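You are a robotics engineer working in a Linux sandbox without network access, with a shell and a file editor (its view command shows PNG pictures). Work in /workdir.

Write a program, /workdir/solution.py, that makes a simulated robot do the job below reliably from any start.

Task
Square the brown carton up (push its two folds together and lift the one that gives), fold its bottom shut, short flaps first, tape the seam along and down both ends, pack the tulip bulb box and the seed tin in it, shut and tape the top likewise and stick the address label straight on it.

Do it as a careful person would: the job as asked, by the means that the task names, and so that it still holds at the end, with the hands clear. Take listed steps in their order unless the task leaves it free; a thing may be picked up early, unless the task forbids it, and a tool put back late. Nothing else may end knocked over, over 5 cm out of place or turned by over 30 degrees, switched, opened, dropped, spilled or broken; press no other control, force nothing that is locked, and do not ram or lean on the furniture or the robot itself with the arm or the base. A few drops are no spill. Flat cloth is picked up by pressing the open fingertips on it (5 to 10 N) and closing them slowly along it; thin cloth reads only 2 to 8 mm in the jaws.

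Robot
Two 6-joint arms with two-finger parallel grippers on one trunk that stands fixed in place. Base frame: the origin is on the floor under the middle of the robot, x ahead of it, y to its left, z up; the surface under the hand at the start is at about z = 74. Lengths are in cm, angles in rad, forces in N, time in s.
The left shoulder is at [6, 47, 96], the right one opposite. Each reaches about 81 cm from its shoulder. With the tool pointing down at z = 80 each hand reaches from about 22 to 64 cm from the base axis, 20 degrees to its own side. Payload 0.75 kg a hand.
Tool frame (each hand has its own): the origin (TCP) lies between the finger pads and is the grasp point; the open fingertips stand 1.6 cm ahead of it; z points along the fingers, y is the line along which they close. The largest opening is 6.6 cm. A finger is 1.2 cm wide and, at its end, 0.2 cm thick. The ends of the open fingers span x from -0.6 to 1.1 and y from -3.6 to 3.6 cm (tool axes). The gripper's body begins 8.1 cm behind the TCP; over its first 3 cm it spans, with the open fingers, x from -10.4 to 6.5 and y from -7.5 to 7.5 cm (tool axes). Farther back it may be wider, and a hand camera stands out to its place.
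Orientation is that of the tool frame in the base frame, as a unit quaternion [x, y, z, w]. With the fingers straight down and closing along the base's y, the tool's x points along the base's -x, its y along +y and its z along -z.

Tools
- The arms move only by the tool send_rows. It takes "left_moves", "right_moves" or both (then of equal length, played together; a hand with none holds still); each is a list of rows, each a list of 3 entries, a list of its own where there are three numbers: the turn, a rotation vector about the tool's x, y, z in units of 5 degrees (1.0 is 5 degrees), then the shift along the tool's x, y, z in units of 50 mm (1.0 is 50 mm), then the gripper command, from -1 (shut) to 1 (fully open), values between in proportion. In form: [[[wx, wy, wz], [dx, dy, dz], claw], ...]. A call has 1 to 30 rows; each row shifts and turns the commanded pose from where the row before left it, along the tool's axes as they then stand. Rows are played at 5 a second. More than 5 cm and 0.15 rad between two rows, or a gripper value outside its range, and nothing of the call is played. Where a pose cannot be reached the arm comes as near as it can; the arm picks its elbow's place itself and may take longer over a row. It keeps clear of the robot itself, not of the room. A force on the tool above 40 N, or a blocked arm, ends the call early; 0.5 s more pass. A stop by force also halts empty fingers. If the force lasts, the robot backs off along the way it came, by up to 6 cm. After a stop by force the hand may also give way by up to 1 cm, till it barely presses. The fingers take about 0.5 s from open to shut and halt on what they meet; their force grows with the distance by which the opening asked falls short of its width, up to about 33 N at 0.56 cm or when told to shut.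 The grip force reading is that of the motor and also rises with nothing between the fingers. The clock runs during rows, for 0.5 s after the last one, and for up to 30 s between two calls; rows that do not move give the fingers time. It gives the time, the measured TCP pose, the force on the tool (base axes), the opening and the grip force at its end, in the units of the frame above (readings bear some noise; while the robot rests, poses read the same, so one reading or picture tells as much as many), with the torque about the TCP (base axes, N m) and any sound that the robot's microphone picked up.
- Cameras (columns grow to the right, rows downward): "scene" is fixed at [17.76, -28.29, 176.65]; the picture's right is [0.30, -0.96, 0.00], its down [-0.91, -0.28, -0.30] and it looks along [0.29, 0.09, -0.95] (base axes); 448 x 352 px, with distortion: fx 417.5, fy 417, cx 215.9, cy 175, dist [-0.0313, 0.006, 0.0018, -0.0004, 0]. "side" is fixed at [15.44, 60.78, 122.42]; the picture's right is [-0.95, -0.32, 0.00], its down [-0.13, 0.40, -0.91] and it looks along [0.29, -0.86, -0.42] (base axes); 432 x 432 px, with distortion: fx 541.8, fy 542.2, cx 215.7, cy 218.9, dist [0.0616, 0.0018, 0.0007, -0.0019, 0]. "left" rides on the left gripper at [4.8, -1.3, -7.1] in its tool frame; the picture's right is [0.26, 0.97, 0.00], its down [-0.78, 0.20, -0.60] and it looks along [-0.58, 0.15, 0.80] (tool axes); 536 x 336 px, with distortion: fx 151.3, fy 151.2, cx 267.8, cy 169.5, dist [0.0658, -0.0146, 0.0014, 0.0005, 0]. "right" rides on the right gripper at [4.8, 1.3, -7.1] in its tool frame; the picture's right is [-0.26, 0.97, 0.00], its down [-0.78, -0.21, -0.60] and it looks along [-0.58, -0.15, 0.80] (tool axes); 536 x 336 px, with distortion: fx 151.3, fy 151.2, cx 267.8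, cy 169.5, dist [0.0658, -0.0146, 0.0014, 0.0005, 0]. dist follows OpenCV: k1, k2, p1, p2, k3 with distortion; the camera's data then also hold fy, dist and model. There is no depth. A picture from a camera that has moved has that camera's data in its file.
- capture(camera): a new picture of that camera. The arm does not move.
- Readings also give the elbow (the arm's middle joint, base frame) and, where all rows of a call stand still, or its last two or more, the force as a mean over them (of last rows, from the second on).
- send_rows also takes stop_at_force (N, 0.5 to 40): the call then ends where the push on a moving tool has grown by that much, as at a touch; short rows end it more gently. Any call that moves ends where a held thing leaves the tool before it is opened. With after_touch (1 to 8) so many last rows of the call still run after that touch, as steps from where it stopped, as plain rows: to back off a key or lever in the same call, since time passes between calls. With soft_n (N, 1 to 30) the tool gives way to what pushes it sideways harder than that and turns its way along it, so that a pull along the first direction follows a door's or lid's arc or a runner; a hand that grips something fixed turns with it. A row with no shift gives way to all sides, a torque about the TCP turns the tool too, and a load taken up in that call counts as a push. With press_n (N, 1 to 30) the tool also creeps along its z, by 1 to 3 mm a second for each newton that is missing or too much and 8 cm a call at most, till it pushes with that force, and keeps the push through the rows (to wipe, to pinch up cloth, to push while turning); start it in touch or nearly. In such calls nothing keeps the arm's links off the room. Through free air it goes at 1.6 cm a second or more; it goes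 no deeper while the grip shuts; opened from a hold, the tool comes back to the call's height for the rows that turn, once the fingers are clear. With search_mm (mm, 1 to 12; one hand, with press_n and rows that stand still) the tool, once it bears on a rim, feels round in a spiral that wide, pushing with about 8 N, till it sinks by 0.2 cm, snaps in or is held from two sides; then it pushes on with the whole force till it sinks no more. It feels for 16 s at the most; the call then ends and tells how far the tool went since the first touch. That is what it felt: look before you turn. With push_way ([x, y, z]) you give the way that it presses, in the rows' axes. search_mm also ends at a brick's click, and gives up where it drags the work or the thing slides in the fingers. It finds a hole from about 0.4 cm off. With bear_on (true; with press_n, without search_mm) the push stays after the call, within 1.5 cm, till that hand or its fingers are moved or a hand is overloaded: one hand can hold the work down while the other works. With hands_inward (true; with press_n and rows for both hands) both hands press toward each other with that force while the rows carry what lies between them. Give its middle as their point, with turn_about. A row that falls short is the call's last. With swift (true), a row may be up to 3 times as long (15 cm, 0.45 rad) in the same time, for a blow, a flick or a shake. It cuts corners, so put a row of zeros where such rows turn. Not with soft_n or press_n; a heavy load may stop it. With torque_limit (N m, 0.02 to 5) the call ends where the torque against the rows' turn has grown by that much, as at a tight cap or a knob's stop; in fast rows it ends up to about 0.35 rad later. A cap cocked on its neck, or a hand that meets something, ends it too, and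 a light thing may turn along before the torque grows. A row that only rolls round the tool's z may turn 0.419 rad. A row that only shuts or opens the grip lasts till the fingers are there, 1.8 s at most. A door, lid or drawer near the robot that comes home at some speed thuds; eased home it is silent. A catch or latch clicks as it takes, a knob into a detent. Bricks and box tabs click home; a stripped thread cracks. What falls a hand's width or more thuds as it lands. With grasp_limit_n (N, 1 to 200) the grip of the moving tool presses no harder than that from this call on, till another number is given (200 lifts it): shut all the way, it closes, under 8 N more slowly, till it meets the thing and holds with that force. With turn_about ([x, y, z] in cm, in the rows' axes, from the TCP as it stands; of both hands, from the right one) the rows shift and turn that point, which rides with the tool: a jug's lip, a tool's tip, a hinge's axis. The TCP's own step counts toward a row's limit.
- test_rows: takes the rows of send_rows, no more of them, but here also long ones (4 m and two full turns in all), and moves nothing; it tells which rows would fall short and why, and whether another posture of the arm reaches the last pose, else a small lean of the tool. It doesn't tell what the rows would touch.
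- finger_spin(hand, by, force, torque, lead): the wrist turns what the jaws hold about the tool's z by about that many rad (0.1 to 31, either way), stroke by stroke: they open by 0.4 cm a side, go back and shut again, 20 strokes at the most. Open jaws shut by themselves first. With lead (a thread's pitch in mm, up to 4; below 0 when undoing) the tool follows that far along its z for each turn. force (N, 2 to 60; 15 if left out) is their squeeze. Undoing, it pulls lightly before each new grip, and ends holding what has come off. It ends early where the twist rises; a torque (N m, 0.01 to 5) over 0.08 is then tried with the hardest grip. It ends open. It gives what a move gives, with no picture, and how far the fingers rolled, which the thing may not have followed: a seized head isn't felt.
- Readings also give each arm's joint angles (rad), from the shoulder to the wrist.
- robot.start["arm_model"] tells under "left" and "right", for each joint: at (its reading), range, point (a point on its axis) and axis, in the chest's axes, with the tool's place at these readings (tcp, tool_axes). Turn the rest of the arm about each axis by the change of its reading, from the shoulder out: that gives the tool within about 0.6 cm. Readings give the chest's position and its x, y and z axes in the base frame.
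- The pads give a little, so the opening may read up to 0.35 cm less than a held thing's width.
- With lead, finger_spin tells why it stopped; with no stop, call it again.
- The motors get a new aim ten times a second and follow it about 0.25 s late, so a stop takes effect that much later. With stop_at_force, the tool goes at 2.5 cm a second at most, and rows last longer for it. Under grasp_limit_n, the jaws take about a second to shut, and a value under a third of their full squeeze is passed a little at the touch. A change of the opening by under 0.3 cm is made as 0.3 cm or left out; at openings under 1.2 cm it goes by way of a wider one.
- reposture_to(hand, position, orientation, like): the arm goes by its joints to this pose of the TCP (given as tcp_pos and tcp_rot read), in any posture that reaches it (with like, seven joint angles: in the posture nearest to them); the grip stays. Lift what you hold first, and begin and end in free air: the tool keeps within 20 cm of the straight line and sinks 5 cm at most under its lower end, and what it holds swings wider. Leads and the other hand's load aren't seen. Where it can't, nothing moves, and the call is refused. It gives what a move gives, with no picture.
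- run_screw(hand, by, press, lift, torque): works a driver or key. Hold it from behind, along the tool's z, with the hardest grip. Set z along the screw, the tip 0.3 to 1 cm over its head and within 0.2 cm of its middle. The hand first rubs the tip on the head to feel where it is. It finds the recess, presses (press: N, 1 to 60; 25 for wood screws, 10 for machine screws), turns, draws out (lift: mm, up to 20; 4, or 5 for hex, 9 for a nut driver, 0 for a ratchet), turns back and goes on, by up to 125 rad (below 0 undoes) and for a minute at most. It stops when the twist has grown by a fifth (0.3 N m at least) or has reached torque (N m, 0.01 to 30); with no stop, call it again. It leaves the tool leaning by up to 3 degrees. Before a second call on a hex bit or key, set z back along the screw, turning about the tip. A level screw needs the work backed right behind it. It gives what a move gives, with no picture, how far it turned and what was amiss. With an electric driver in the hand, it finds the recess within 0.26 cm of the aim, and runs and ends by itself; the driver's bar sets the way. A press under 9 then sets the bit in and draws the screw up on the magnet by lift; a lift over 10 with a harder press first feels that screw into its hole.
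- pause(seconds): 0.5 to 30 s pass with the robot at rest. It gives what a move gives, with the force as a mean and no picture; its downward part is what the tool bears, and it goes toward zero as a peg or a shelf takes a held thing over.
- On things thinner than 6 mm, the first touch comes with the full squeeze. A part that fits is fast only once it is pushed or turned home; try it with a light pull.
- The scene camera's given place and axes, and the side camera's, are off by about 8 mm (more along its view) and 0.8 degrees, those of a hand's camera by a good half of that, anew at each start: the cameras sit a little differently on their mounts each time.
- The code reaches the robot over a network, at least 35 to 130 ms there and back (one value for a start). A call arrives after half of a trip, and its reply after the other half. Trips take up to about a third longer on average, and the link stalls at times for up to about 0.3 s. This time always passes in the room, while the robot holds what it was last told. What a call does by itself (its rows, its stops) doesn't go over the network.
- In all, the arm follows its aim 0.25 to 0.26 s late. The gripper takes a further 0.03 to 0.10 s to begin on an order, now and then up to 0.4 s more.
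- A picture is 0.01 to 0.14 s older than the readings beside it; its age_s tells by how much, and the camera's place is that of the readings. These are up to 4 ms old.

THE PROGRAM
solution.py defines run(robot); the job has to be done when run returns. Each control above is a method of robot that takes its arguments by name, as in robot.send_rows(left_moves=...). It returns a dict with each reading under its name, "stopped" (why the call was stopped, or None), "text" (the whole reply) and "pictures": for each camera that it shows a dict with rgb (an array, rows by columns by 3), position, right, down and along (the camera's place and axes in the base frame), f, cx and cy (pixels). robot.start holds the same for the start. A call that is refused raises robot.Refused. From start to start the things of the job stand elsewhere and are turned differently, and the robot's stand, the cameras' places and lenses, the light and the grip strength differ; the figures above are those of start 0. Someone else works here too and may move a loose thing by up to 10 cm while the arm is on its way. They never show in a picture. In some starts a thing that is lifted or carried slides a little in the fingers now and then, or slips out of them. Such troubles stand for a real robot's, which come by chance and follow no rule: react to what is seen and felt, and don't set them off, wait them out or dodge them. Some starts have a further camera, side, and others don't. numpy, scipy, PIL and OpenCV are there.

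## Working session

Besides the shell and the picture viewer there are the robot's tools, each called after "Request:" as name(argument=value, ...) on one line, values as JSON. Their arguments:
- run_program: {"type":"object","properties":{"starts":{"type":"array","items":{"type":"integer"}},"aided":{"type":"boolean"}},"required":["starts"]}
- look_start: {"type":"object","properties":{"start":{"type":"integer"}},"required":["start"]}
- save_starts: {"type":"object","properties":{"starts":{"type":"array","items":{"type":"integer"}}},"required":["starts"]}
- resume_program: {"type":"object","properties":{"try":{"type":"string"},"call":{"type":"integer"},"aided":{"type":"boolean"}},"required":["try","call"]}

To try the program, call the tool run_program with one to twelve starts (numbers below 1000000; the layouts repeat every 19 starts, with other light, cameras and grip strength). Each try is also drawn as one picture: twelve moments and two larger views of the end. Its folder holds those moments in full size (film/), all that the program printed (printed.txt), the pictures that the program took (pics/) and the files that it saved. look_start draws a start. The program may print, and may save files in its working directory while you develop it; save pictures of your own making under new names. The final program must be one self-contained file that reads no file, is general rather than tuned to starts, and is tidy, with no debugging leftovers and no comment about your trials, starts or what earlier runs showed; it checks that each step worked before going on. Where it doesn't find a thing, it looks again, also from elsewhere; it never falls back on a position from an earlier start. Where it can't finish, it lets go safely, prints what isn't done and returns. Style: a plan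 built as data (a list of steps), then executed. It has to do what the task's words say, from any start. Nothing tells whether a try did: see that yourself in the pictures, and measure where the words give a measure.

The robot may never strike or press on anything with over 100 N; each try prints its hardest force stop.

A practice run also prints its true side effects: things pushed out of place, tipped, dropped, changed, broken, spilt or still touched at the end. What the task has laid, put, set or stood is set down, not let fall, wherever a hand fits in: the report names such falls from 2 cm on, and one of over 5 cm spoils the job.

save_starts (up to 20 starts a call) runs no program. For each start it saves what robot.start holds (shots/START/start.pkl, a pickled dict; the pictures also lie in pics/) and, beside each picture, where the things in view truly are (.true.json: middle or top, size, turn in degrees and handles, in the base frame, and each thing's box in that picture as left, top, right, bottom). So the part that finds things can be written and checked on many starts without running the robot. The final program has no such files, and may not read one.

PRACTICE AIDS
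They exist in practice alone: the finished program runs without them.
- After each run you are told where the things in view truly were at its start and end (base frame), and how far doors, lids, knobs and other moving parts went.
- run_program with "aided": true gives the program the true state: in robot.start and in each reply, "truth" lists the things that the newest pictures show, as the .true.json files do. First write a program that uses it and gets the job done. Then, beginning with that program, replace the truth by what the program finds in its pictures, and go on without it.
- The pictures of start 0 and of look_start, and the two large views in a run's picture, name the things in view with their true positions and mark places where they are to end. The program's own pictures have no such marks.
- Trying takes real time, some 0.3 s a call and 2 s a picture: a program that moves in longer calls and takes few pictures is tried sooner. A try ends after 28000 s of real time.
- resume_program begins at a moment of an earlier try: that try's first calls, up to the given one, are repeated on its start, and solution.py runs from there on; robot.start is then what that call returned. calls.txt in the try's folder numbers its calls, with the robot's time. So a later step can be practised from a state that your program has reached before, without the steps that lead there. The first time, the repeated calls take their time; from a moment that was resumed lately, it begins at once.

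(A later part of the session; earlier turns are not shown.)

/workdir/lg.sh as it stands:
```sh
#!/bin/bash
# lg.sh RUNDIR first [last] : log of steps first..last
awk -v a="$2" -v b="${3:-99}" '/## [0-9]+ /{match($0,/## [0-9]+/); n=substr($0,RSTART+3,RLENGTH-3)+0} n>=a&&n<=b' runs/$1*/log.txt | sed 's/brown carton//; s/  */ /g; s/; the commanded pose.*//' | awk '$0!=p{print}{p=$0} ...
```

Request:
run_program(starts=[3,6,8,9], aided=true)

```text
start 3: the program ran to its end; ended at 449 s after 291 calls; force stops 0; side effects: none; picture: runs/099_start3/film.png
truly, at the start (base frame, cm): tulip bulb box middle [36.4, 3.7, 77.5], turned 53.0 degrees; brown carton inside top [44.4, -15.0, 81.8], turned -101.0 degrees; seed tin middle [31.9, 22.2, 77.7], turned -168.0 degrees; address label middle [52.2, 4.2, 81.5], turned -99.0 degrees; label feeder middle [54.7, 3.8, 77.7], turned -99.0 degrees; brown carton front bottom flap middle [40.0, -14.1, 74.2], turned to 0.0 degrees (shut 90.0, open 0.0); brown carton left bottom flap middle [41.0, -11.3, 74.8], turned to 0.0 degrees (shut 90.0, open 0.0); brown carton back bottom flap middle [37.1, -28.8, 75.1], turned to 0.0 degrees (shut 90.0, open 0.0); brown carton right bottom flap middle [36.9, -31.9, 74.4], turned to -0.0 degrees (shut 90.0, open 0.0); brown carton left wall middle [49.3, -12.9, 74.8], turned to 2.0 degrees (shut 90.0, open 0.0); brown carton back wall middle [45.8, -30.6, 75.1], turned to 178.0 degrees (shut 90.0, open 0.0); brown carton right wall middle [45.2, -33.5, 74.4], turned to 2.0 degrees (shut 90.0, open 0.0); brown carton left top flap middle [57.7, -14.6, 74.8], turned to 0.0 degrees (shut 90.0, open 0.0); brown carton front top flap middle [57.5, -17.6, 74.2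], turned to 0.0 degrees (shut 90.0, open 0.0); brown carton back top flap middle [54.5, -32.3, 75.1], turned to 0.0 degrees (shut 90.0, open 0.0)
truly, at the end (base frame, cm): brown carton middle [33.4, -15.0, 86.6], turned -5.0 degrees; tulip bulb box middle [51.8, 21.4, 77.5], turned 52.0 degrees; brown carton inside top [34.2, -7.4, 91.1], turned -5.0 degrees; seed tin middle [31.8, 29.8, 77.7], turned -167.0 degrees; address label middle [52.2, 4.2, 81.5], turned -99.0 degrees; red tape gun middle [43.9, -51.2, 76.9], turned 16.0 degrees
truly, parts that move: brown carton front bottom flap turns from 90 (shut) to 0 (open) degrees: 0 at the start, -0.4 to 0.2 on the way, -0.4 at the end; brown carton left bottom flap turns from 90 (shut) to 0 (open) degrees: 0 at the start, 0 to 1.5 on the way, 1.2 at the end; brown carton back bottom flap turns from 90 (shut) to 0 (open) degrees: 0 at the start, -6.3 to 2.2 on the way, -1.2 at the end; brown carton right bottom flap turns from 90 (shut) to 0 (open) degrees: -0 at the start, -0 to 1.6 on the way, 1.4 at the end; brown carton left wall turns from 90 (shut) to 0 (open) degrees: 2 at the start, 2 to 135 on the way, 69.9 at the end; brown carton back wall turns from 90 (shut) to 0 (open) degrees: 178 at the start, 45 to 178 on the way, 110.1 at the end; brown carton right wall turns from 90 (shut) to 0 (open) degrees: 2 at the start, 2 to 135 on the way, 69.9 at the end; brown carton left top flap turns from 90 (shut) to 0 (open) degrees: 0 at the start, -0.2 to 0 on the way, -0.2 at the end
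Trouble with 'slide the flat carton to where there is room': the flat carton did not come along
Trouble with 'slide the flat carton to where there is room': the flat carton did not come along
Trouble with 'push the folds together and lift one': the flat carton did not come along
Trouble with 'fold the bottom's long flaps': the right hand cannot work at [ 60. -16. 106.]
Trouble with 'fold the bottom's short flaps': the standing carton is not to be seen
GAVE UP at 8

start 6: the program ran to its end; ended at 379 s after 226 calls; force stops 0; side effects: none; picture: runs/099_start6/film.png
truly, at the start (base frame, cm): brown carton middle [36.5, -21.0, 74.2], turned -82.0 degrees; tulip bulb box middle [28.7, 4.3, 77.5], turned -4.0 degrees; brown carton inside top [32.1, -21.6, 81.8], turned -82.0 degrees; seed tin middle [24.1, 14.9, 77.7], turned 22.0 degrees; address label middle [47.0, 12.0, 81.5], turned -66.0 degrees; label feeder middle [49.3, 13.1, 77.7], turned -66.0 degrees; brown carton left bottom flap middle [27.7, -19.2, 74.8], turned to 0.0 degrees (shut 90.0, open 0.0); brown carton front bottom flap middle [27.7, -22.2, 74.2], turned to 0.0 degrees (shut 90.0, open 0.0); brown carton left wall middle [36.1, -18.0, 74.8], turned to 2.0 degrees (shut 90.0, open 0.0); brown carton back bottom flap middle [29.8, -37.0, 75.1], turned to 0.0 degrees (shut 90.0, open 0.0); brown carton back wall middle [38.6, -35.8, 75.1], turned to 178.0 degrees (shut 90.0, open 0.0); brown carton left top flap middle [44.5, -16.8, 74.8], turned to 0.0 degrees (shut 90.0, open 0.0); brown carton front top flap middle [45.3, -19.7, 74.2], turned to 0.0 degrees (shut 90.0, open 0.0); brown carton back top flap middle [47.4, -34.6, 75.1], turned to 0.0 degrees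 (shut 90.0, open 0.0); red tape gun middle [37.9, -54.7, 76.9], turned -5.0 degrees
truly, at the end (base frame, cm): brown carton middle [32.9, -14.1, 86.6], turned -3.0 degrees; tulip bulb box middle [37.4, 30.3, 77.5], turned -4.0 degrees; brown carton inside top [33.3, -6.5, 91.1], turned -3.0 degrees; seed tin middle [23.2, 28.2, 77.7], turned 29.0 degrees; address label middle [47.0, 12.0, 81.5], turned -66.0 degrees; red tape gun middle [37.9, -54.7, 76.9], turned -5.0 degrees
truly, parts that move: brown carton left bottom flap turns from 90 (shut) to 0 (open) degrees: 0 at the start, 0 to 1.5 on the way, 1.2 at the end; brown carton front bottom flap turns from 90 (shut) to 0 (open) degrees: 0 at the start, -0.6 to 0.1 on the way, -0.6 at the end; brown carton left wall turns from 90 (shut) to 0 (open) degrees: 2 at the start, 2 to 135 on the way, 70 at the end; brown carton back bottom flap turns from 90 (shut) to 0 (open) degrees: 0 at the start, -11.2 to 1.8 on the way, -0.9 at the end; brown carton back wall turns from 90 (shut) to 0 (open) degrees: 178 at the start, 45 to 178 on the way, 110 at the end; brown carton left top flap turns from 90 (shut) to 0 (open) degrees: 0 at the start, 0 to 0 on the way, 0 at the end; brown carton front top flap turns from 90 (shut) to 0 (open) degrees: 0 at the start, 0 to 1.3 on the way, 0.6 at the end; brown carton back top flap turns from 90 (shut) to 0 (open) degrees: 0 at the start, -0.3 to 1.3 on the way, 0.3 at the end
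Trouble with 'stand the seed tin out of the way': the seed tin has been moved
Trouble with 'fold the bottom's short flaps': the standing carton is not to be seen
GAVE UP at 8

start 8: the program ran to its end; ended at 356 s after 210 calls; force stops 0; side effects: none; picture: runs/099_start8/film.png
truly, at the start (base frame, cm): brown carton middle [38.8, -20.0, 74.2], turned -81.0 degrees; tulip bulb box middle [27.4, 3.6, 77.5], turned -33.0 degrees; brown carton inside top [34.4, -20.7, 81.8], turned -81.0 degrees; seed tin middle [31.5, 17.3, 77.7], turned -39.0 degrees; address label middle [48.3, 6.1, 81.5], turned -85.0 degrees; brown carton left bottom flap middle [30.0, -18.3, 74.8], turned to 0.0 degrees (shut 90.0, open 0.0); brown carton front bottom flap middle [30.1, -21.4, 74.2], turned to 0.0 degrees (shut 90.0, open 0.0); brown carton left wall middle [38.4, -17.1, 74.8], turned to 2.0 degrees (shut 90.0, open 0.0); brown carton back bottom flap middle [32.3, -36.2, 75.1], turned to 0.0 degrees (shut 90.0, open 0.0); brown carton back wall middle [41.1, -34.9, 75.1], turned to 178.0 degrees (shut 90.0, open 0.0); brown carton right bottom flap middle [33.1, -39.1, 74.4], turned to -0.0 degrees (shut 90.0, open 0.0); label feeder middle [50.9, 6.3, 77.7], turned -85.0 degrees; brown carton left top flap middle [46.8, -15.8, 74.8], turned to 0.0 degrees (shut 90.0, open 0.0); brown carton right wall middle [41.5, -37.9, 74.4], turned to 2.0 degrees (shut 90.0, open 0.0); brown carton front top flap middle [47.6, -18.7, 74.2], turned to 0.0 degrees (shut 90.0, open 0.0); brown carton back top flap middle [49.9, -33.5, 75.1], turned to 0.0 degrees (shut 90.0, open 0.0)
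truly, at the end (base frame, cm): brown carton middle [30.8, -13.8, 86.6], turned -6.0 degrees; tulip bulb box middle [46.0, 23.9, 77.5], turned -32.0 degrees; brown carton inside top [31.6, -6.2, 91.1], turned -6.0 degrees; seed tin middle [31.7, 30.2, 77.7], turned -38.0 degrees; address label middle [48.3, 6.1, 81.5], turned -85.0 degrees; red tape gun middle [37.5, -54.9, 76.9], turned -2.0 degrees
truly, parts that move: brown carton left bottom flap turns from 90 (shut) to 0 (open) degrees: 0 at the start, 0 to 1.6 on the way, 1.3 at the end; brown carton front bottom flap turns from 90 (shut) to 0 (open) degrees: 0 at the start, -0.9 to 0.1 on the way, -0.8 at the end; brown carton left wall turns from 90 (shut) to 0 (open) degrees: 2 at the start, 2 to 135 on the way, 70.2 at the end; brown carton back bottom flap turns from 90 (shut) to 0 (open) degrees: 0 at the start, -10.7 to 1.7 on the way, -1.3 at the end; brown carton back wall turns from 90 (shut) to 0 (open) degrees: 178 at the start, 45 to 178 on the way, 109.8 at the end; brown carton right bottom flap turns from 90 (shut) to 0 (open) degrees: -0 at the start, -0 to 1.6 on the way, 1.4 at the end; brown carton left top flap turns from 90 (shut) to 0 (open) degrees: 0 at the start, 0 to 0 on the way, 0 at the end; brown carton right wall turns from 90 (shut) to 0 (open) degrees: 2 at the start, 2 to 135 on the way, 70.2 at the end
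Trouble with 'fold the bottom's long flaps': the right hand cannot work at [ 56. -15. 106.]
Trouble with 'fold the bottom's short flaps': the right hand cannot work at [ 44.  -7. 105.]
GAVE UP at 8

start 9: the program ran to its end; ended at 340 s after 202 calls; force stops 0; side effects: none; picture: runs/099_start9/film.png
truly, at the start (base frame, cm): brown carton middle [37.6, -13.2, 74.2], turned -85.0 degrees; tulip bulb box middle [34.9, 6.6, 77.5], turned 53.0 degrees; brown carton inside top [33.2, -13.6, 81.8], turned -85.0 degrees; seed tin middle [35.6, 21.8, 77.7], turned -147.0 degrees; address label middle [51.4, 12.9, 81.5], turned -100.0 degrees; brown carton back wall middle [39.0, -28.2, 75.1], turned to 178.0 degrees (shut 90.0, open 0.0); brown carton back bottom flap middle [30.1, -29.0, 75.1], turned to 0.0 degrees (shut 90.0, open 0.0); brown carton right wall middle [39.2, -31.2, 74.4], turned to 2.0 degrees (shut 90.0, open 0.0); brown carton left wall middle [37.3, -10.2, 74.8], turned to 2.0 degrees (shut 90.0, open 0.0); brown carton front bottom flap middle [28.8, -14.0, 74.2], turned to 0.0 degrees (shut 90.0, open 0.0); brown carton right bottom flap middle [30.8, -31.9, 74.4], turned to -0.0 degrees (shut 90.0, open 0.0); brown carton left bottom flap middle [28.9, -11.0, 74.8], turned to 0.0 degrees (shut 90.0, open 0.0); brown carton back top flap middle [47.8, -27.4, 75.1], turned to 0.0 degrees (shut 90.0, open 0.0); brown carton front top flap middle [46.5, -12.4, 74.2], turned to 0.0 degrees (shut 90.0, open 0.0); brown carton right top flap middle [47.7, -30.4, 74.4], turned to -0.0 degrees (shut 90.0, open 0.0); label feeder middle [53.9, 12.5, 77.7], turned -100.0 degrees
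truly, at the end (base frame, cm): brown carton middle [33.3, -12.5, 86.6], turned -7.0 degrees; tulip bulb box middle [47.9, 28.0, 77.5], turned 22.0 degrees; brown carton inside top [34.3, -4.9, 91.1], turned -7.0 degrees; seed tin middle [33.9, 29.9, 77.7], turned -147.0 degrees; address label middle [51.4, 12.9, 81.5], turned -100.0 degrees; red tape gun middle [47.0, -55.8, 76.9], turned 6.0 degrees
truly, parts that move: brown carton back wall turns from 90 (shut) to 0 (open) degrees: 178 at the start, 45 to 178 on the way, 109.2 at the end; brown carton back bottom flap turns from 90 (shut) to 0 (open) degrees: 0 at the start, -6.2 to 2 on the way, -0.8 at the end; brown carton right wall turns from 90 (shut) to 0 (open) degrees: 2 at the start, 2 to 135 on the way, 70.8 at the end; brown carton left wall turns from 90 (shut) to 0 (open) degrees: 2 at the start, 2 to 135 on the way, 70.8 at the end; brown carton front bottom flap turns from 90 (shut) to 0 (open) degrees: 0 at the start, -0.6 to 0 on the way, -0.6 at the end; brown carton right bottom flap turns from 90 (shut) to 0 (open) degrees: -0 at the start, -0 to 1.6 on the way, 1.4 at the end; brown carton left bottom flap turns from 90 (shut) to 0 (open) degrees: 0 at the start, 0 to 1.6 on the way, 1.2 at the end; brown carton back top flap turns from 90 (shut) to 0 (open) degrees: 0 at the start, -0.3 to 0.8 on the way, 0.8 at the end
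Trouble with 'fold the bottom's short flaps': the standing carton is not to be seen
GAVE UP at 8
```

```bash
cd /workdir && wc -l src/* && W=170 ./lg.sh 099_start3 8 | head -80
```

```text
  214 src/10_geometry.py
  254 src/20_rig.py
  253 src/30_camera.py
   91 src/35_fit.py
   97 src/40_things.py
  152 src/45_job.py
  184 src/55_square.py
  135 src/60_close.py
  159 src/65_tape.py
  155 src/70_pack.py
   72 src/75_label.py
  207 src/80_plan.py
  234 src/85_steps.py
 2207 total
## 8 fold the bottom's short flaps
 see standing carton (39.2,-12.6,-62) [ 1.4 5.1 0.8 -2.2 1.4 -0.2 0.1] m=0.40 #253 | wall [-0.5 -8.2 -5.2] 0.4
 l tip [35.9 -6.6 91.4] err [-0.07 -0.2 0.18] [-0. -0.1 0.3] F [-0. -2. 4.] w 6.6
 r tip [ 42.4 -18.6 91.4] err [ 0.26 -0.28 -0.02] [ 0.1 -0.1 -0.4] F [2. 0. 2.] w 6.56
 leftW=45 c=[ 37.7 -13.8 86.6] yaw=-177 ez=0.00 a=[ 0. 0. -1.]
 see standing carton (40.3,-2.6,-26) [ 0.6 0.6 0. 53. 53. -0. -0.2] m=0.23 #265 | wall [ -0.7 -14.2 -5.2] -21.2
 see standing carton (52.1,-11.3,-28) [ 0. -0.3 0.6 53. 53. 0.1 -0.1] m=0.36 #271 | wall [-14.8 -12. -5.2] -22.9
== 9 call 271 t 424
## 9 fold the bottom's long flaps
Trouble with 'fold the bottom's long flaps': the right hand cannot work at [ 60. -16. 106.]
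## 8 fold the bottom's short flaps
 see standing carton (40.3,-2.6,-25) [ 1.3 0.5 0. 0.7 8.1 -0. -0.2] m=0.24 #275 | wall [ -0.9 -14.2 -5.2] -20.3
 see standing carton (51.9,-11.3,-28) [ 0.3 0. 0.2 0. -0.3 0.1 -0.1] m=0.24 #281 | wall [-14.6 -12. -5.2] -23.2
 see standing carton (33.6,-14.7,39) [-0.3 0. 0. 0. 0. 0. 0.2] m=0.15 #285 | wall [-0.3 -0.1 -5.2] 44.4
Trouble with 'fold the bottom's short flaps': the standing carton is not to be seen
GAVE UP at 8
```

```bash
cd /workdir && cat src/60_close*
```

```text
# ---------------------------------------------------------------- folding an end shut

def beside_flap(angle, radius, off):
    """How far inward and up from its crease a point lies that is off the outside of a bent flap."""
    return radius * sin(angle) - off * cos(angle), radius * cos(angle) + off * sin(angle)


def at_short_flap(box, side, angle, az, pitch, off=0.4, up=0, roll=90):
    inward, z = beside_flap(angle, np.interp(angle, (60, 160), (4.1, 3.3)), off)
    return box.tool(side * (LONG - inward), 0, z - 0.4 + up, 90 + 90 * side + az, pitch, roll * side)


def at_far_flap(box, angle, off=0.5, back=0):
    inward, z = beside_flap(angle, np.interp(angle, (30, 90), (6.2, 5.5)), off)
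    pose = box.tool(-5.2 - back, WIDE - inward, z, -27, 26, -13)
    return shifted(pose, 3.4 * pose.R[:, 1])


def across_seam(box):
    return box.tool(5, -1, 0.4, -35, 28)


def beside_seam(box):
    return box.tool(1, 5.7, 0.4, -42, 28)


def crease_short_flaps(job):
    """Fold both short flaps in at once, so that the pushes cancel; the spread fingertips keep the walls square."""
    rig, box = job.rig, job.box

    def both(*stages):
        return {hand: [at_short_flap(box, side, angle, 0, 60, off, up, 0) for angle, off, up in stages]
                for hand, side in zip(HANDS, (-1, 1))}

    rig.left.grip = rig.right.grip = 1
    rig.fly(**both((0, 3, 8), (0, 2, 0), (96, 0.5, 0)))
    rig.move(**both((0, 2, 0)))
    rig.settle(*HANDS)
    rig.move(step=1, hold=5, **both(*[(angle, 0.5, 0) for angle in range(0, 97, 16)]))
    job.trace("box")
    rig.move(step=2, **both((60, 1, 0), (40, 2.5, 2), (0, 4, 10)))


def pin_short_flaps(job):
    """Overbend the right short flap, hold the left one, and wedge the right fingers between their tips."""
    rig, box = job.rig, job.box

    def left(angle, off=0.4, up=0):
        return at_short_flap(box, -1, angle, -25, np.interp(angle, (45, 100), (20, 25)), off, up)

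    def right(angle, off=0.4, up=0):
        return at_short_flap(box, 1, angle, 0, np.interp(angle, (110, 150), (60, 78)), off, up)

    def wedge(z, roll=-90, s=0):
        return box.tool(s, -2.7, z, 180, 90, roll)

    over = [wedge(9, 90, 5), wedge(9, 0, 5), wedge(9, -90, 5), wedge(5), wedge(2)]
    rig.left.grip = rig.right.grip = -1
    rig.fly(left=[left(45, 1, 8), left(100), at_far_flap(box, 0, 2.5, 12), at_far_flap(box, 90), across_seam(box), beside_seam(box)],
            right=[right(45, 1, 10), right(150), *over, wedge(-2)])
    rig.move(left=left(40, 1, 1), right=right(40, 1, 1))
    rig.settle(*HANDS, within=0.25)
    angles = range(60, 151, 15)
    rig.move(step=1, hold=15, push={"left": -4 * Z},
             left=[left(min(angle, 100)) for angle in angles], right=[right(angle) for angle in angles])
    rig.move(left=left(80), push={"left": -2 * Z})
    rig.move(right=[right(120), right(90, 1.5), right(70, 2, 1), *over], swing=0.14)
    rig.settle("right")
    rig.move(right=wedge(-0.6), step=1)
    rig.settle("right")
    rig.jaws(right=grip_for(3.6))
    for width in np.arange(3.92, 6.6, 0.32):
        before = rig.right.width
        rig.jaws(rows=1, right=grip_for(width))
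        if rig.right.width - before < 0.17:
            break
    width = rig.right.width
    expect(width < 5.8, "the fingers did not catch the short flaps")
    rig.jaws(rows=1, right=grip_for(width - 0.35))
    rig.jaws(rows=1, right=grip_for(width + 0.08))
    rig.move(right=wedge(-2.2), step=0.5, hold=1, push={"right": -3 * Z})
    rig.move(left=[left(80, 1.2), shifted(left(80, 1.7), box.way(-8))], push={"left": 0 * Z})


def fold_far_flap(job):
    """One left finger folds the far long flap; the other then hooks the far wall."""
    rig, box = job.rig, job.box
    rig.move(left=[at_far_flap(box, 0, off, back) for off, back in ((2.5, 12), (2.5, 3), (2, 0))], grip={"left": 1})
    rig.settle("left")
    rig.move(left=at_far_flap(box, 0))
    for angle in (20, 45, 70, 90):
        rig.move(left=at_far_flap(box, angle), step=0.7, push={"left": -4.5 * box.way(0, cos(angle), sin(angle))})
    rig.press(left=-7 * Z)
    rig.jaws(rows=2, right=-0.5)
    rig.move(right=[shifted(rig.right.target, box.way(*by)) for by in ((0, 0, 2), (0, -0.5, 5), (8, 0, 14))],
             step=1.5, push={"right": 0 * Z})


def fold_near_flap(job):
    rig, box = job.rig, job.box

    def right(angle, off=0.4):
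        inward, z = beside_flap(angle, np.interp(angle, (10, 90), (6.5, 4.5)), off)
        return box.tool(0, inward + 3.3 - WIDE, z, 180, 55)

    rig.right.grip = 1
    rig.fly(right=[shifted(right(0, 2), box.way(2, 0, 10)), right(0, 2), right(90)])
    rig.move(right=right(0, 2))
    rig.settle("right")
    rig.move(right=right(0))
    hook = rig.left.target
    for angle in (20, 45, 70, 90):
        rig.move(left=hook, right=right(angle), step=0.7,
                 push={"left": box.way(0, -4 * cos(angle), -7), "right": 4 * box.way(0, cos(angle), -sin(angle))})
    rig.press(right=-9 * Z)


def shift_hold(rig, hand, pose, force, grip=1):
    """Lift a hand off the carton and press it down again at pose."""
    rig.press(rows=1, **{hand: 0 * Z})
    rig.move(grip={hand: grip}, **{hand: [shifted(rig.arms[hand].target, 2.5 * Z), shifted(pose, 2.2 * Z)]})
    rig.settle(hand, within=0.25)
    rig.move(step=1, **{hand: pose})
    rig.press(rows=3, **{hand: -force * Z})


def hand_over_flaps(job):
    """Hand over hand, till the left fingers hold both flaps near the right end."""
    rig, box = job.rig, job.box
    shift_hold(rig, "left", box.tool(-6, 0, 0.4, -25, 26), 10)
    shift_hold(rig, "right", box.tool(9.5, 0, 0.4, 180, 50), 8)
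    shift_hold(rig, "left", across_seam(box), 12)
    rig.move(right=[shifted(rig.right.target, box.way(*by)) for by in ((0, 0, 2), (8, 0, 14))], push={"right": 0 * Z})
```

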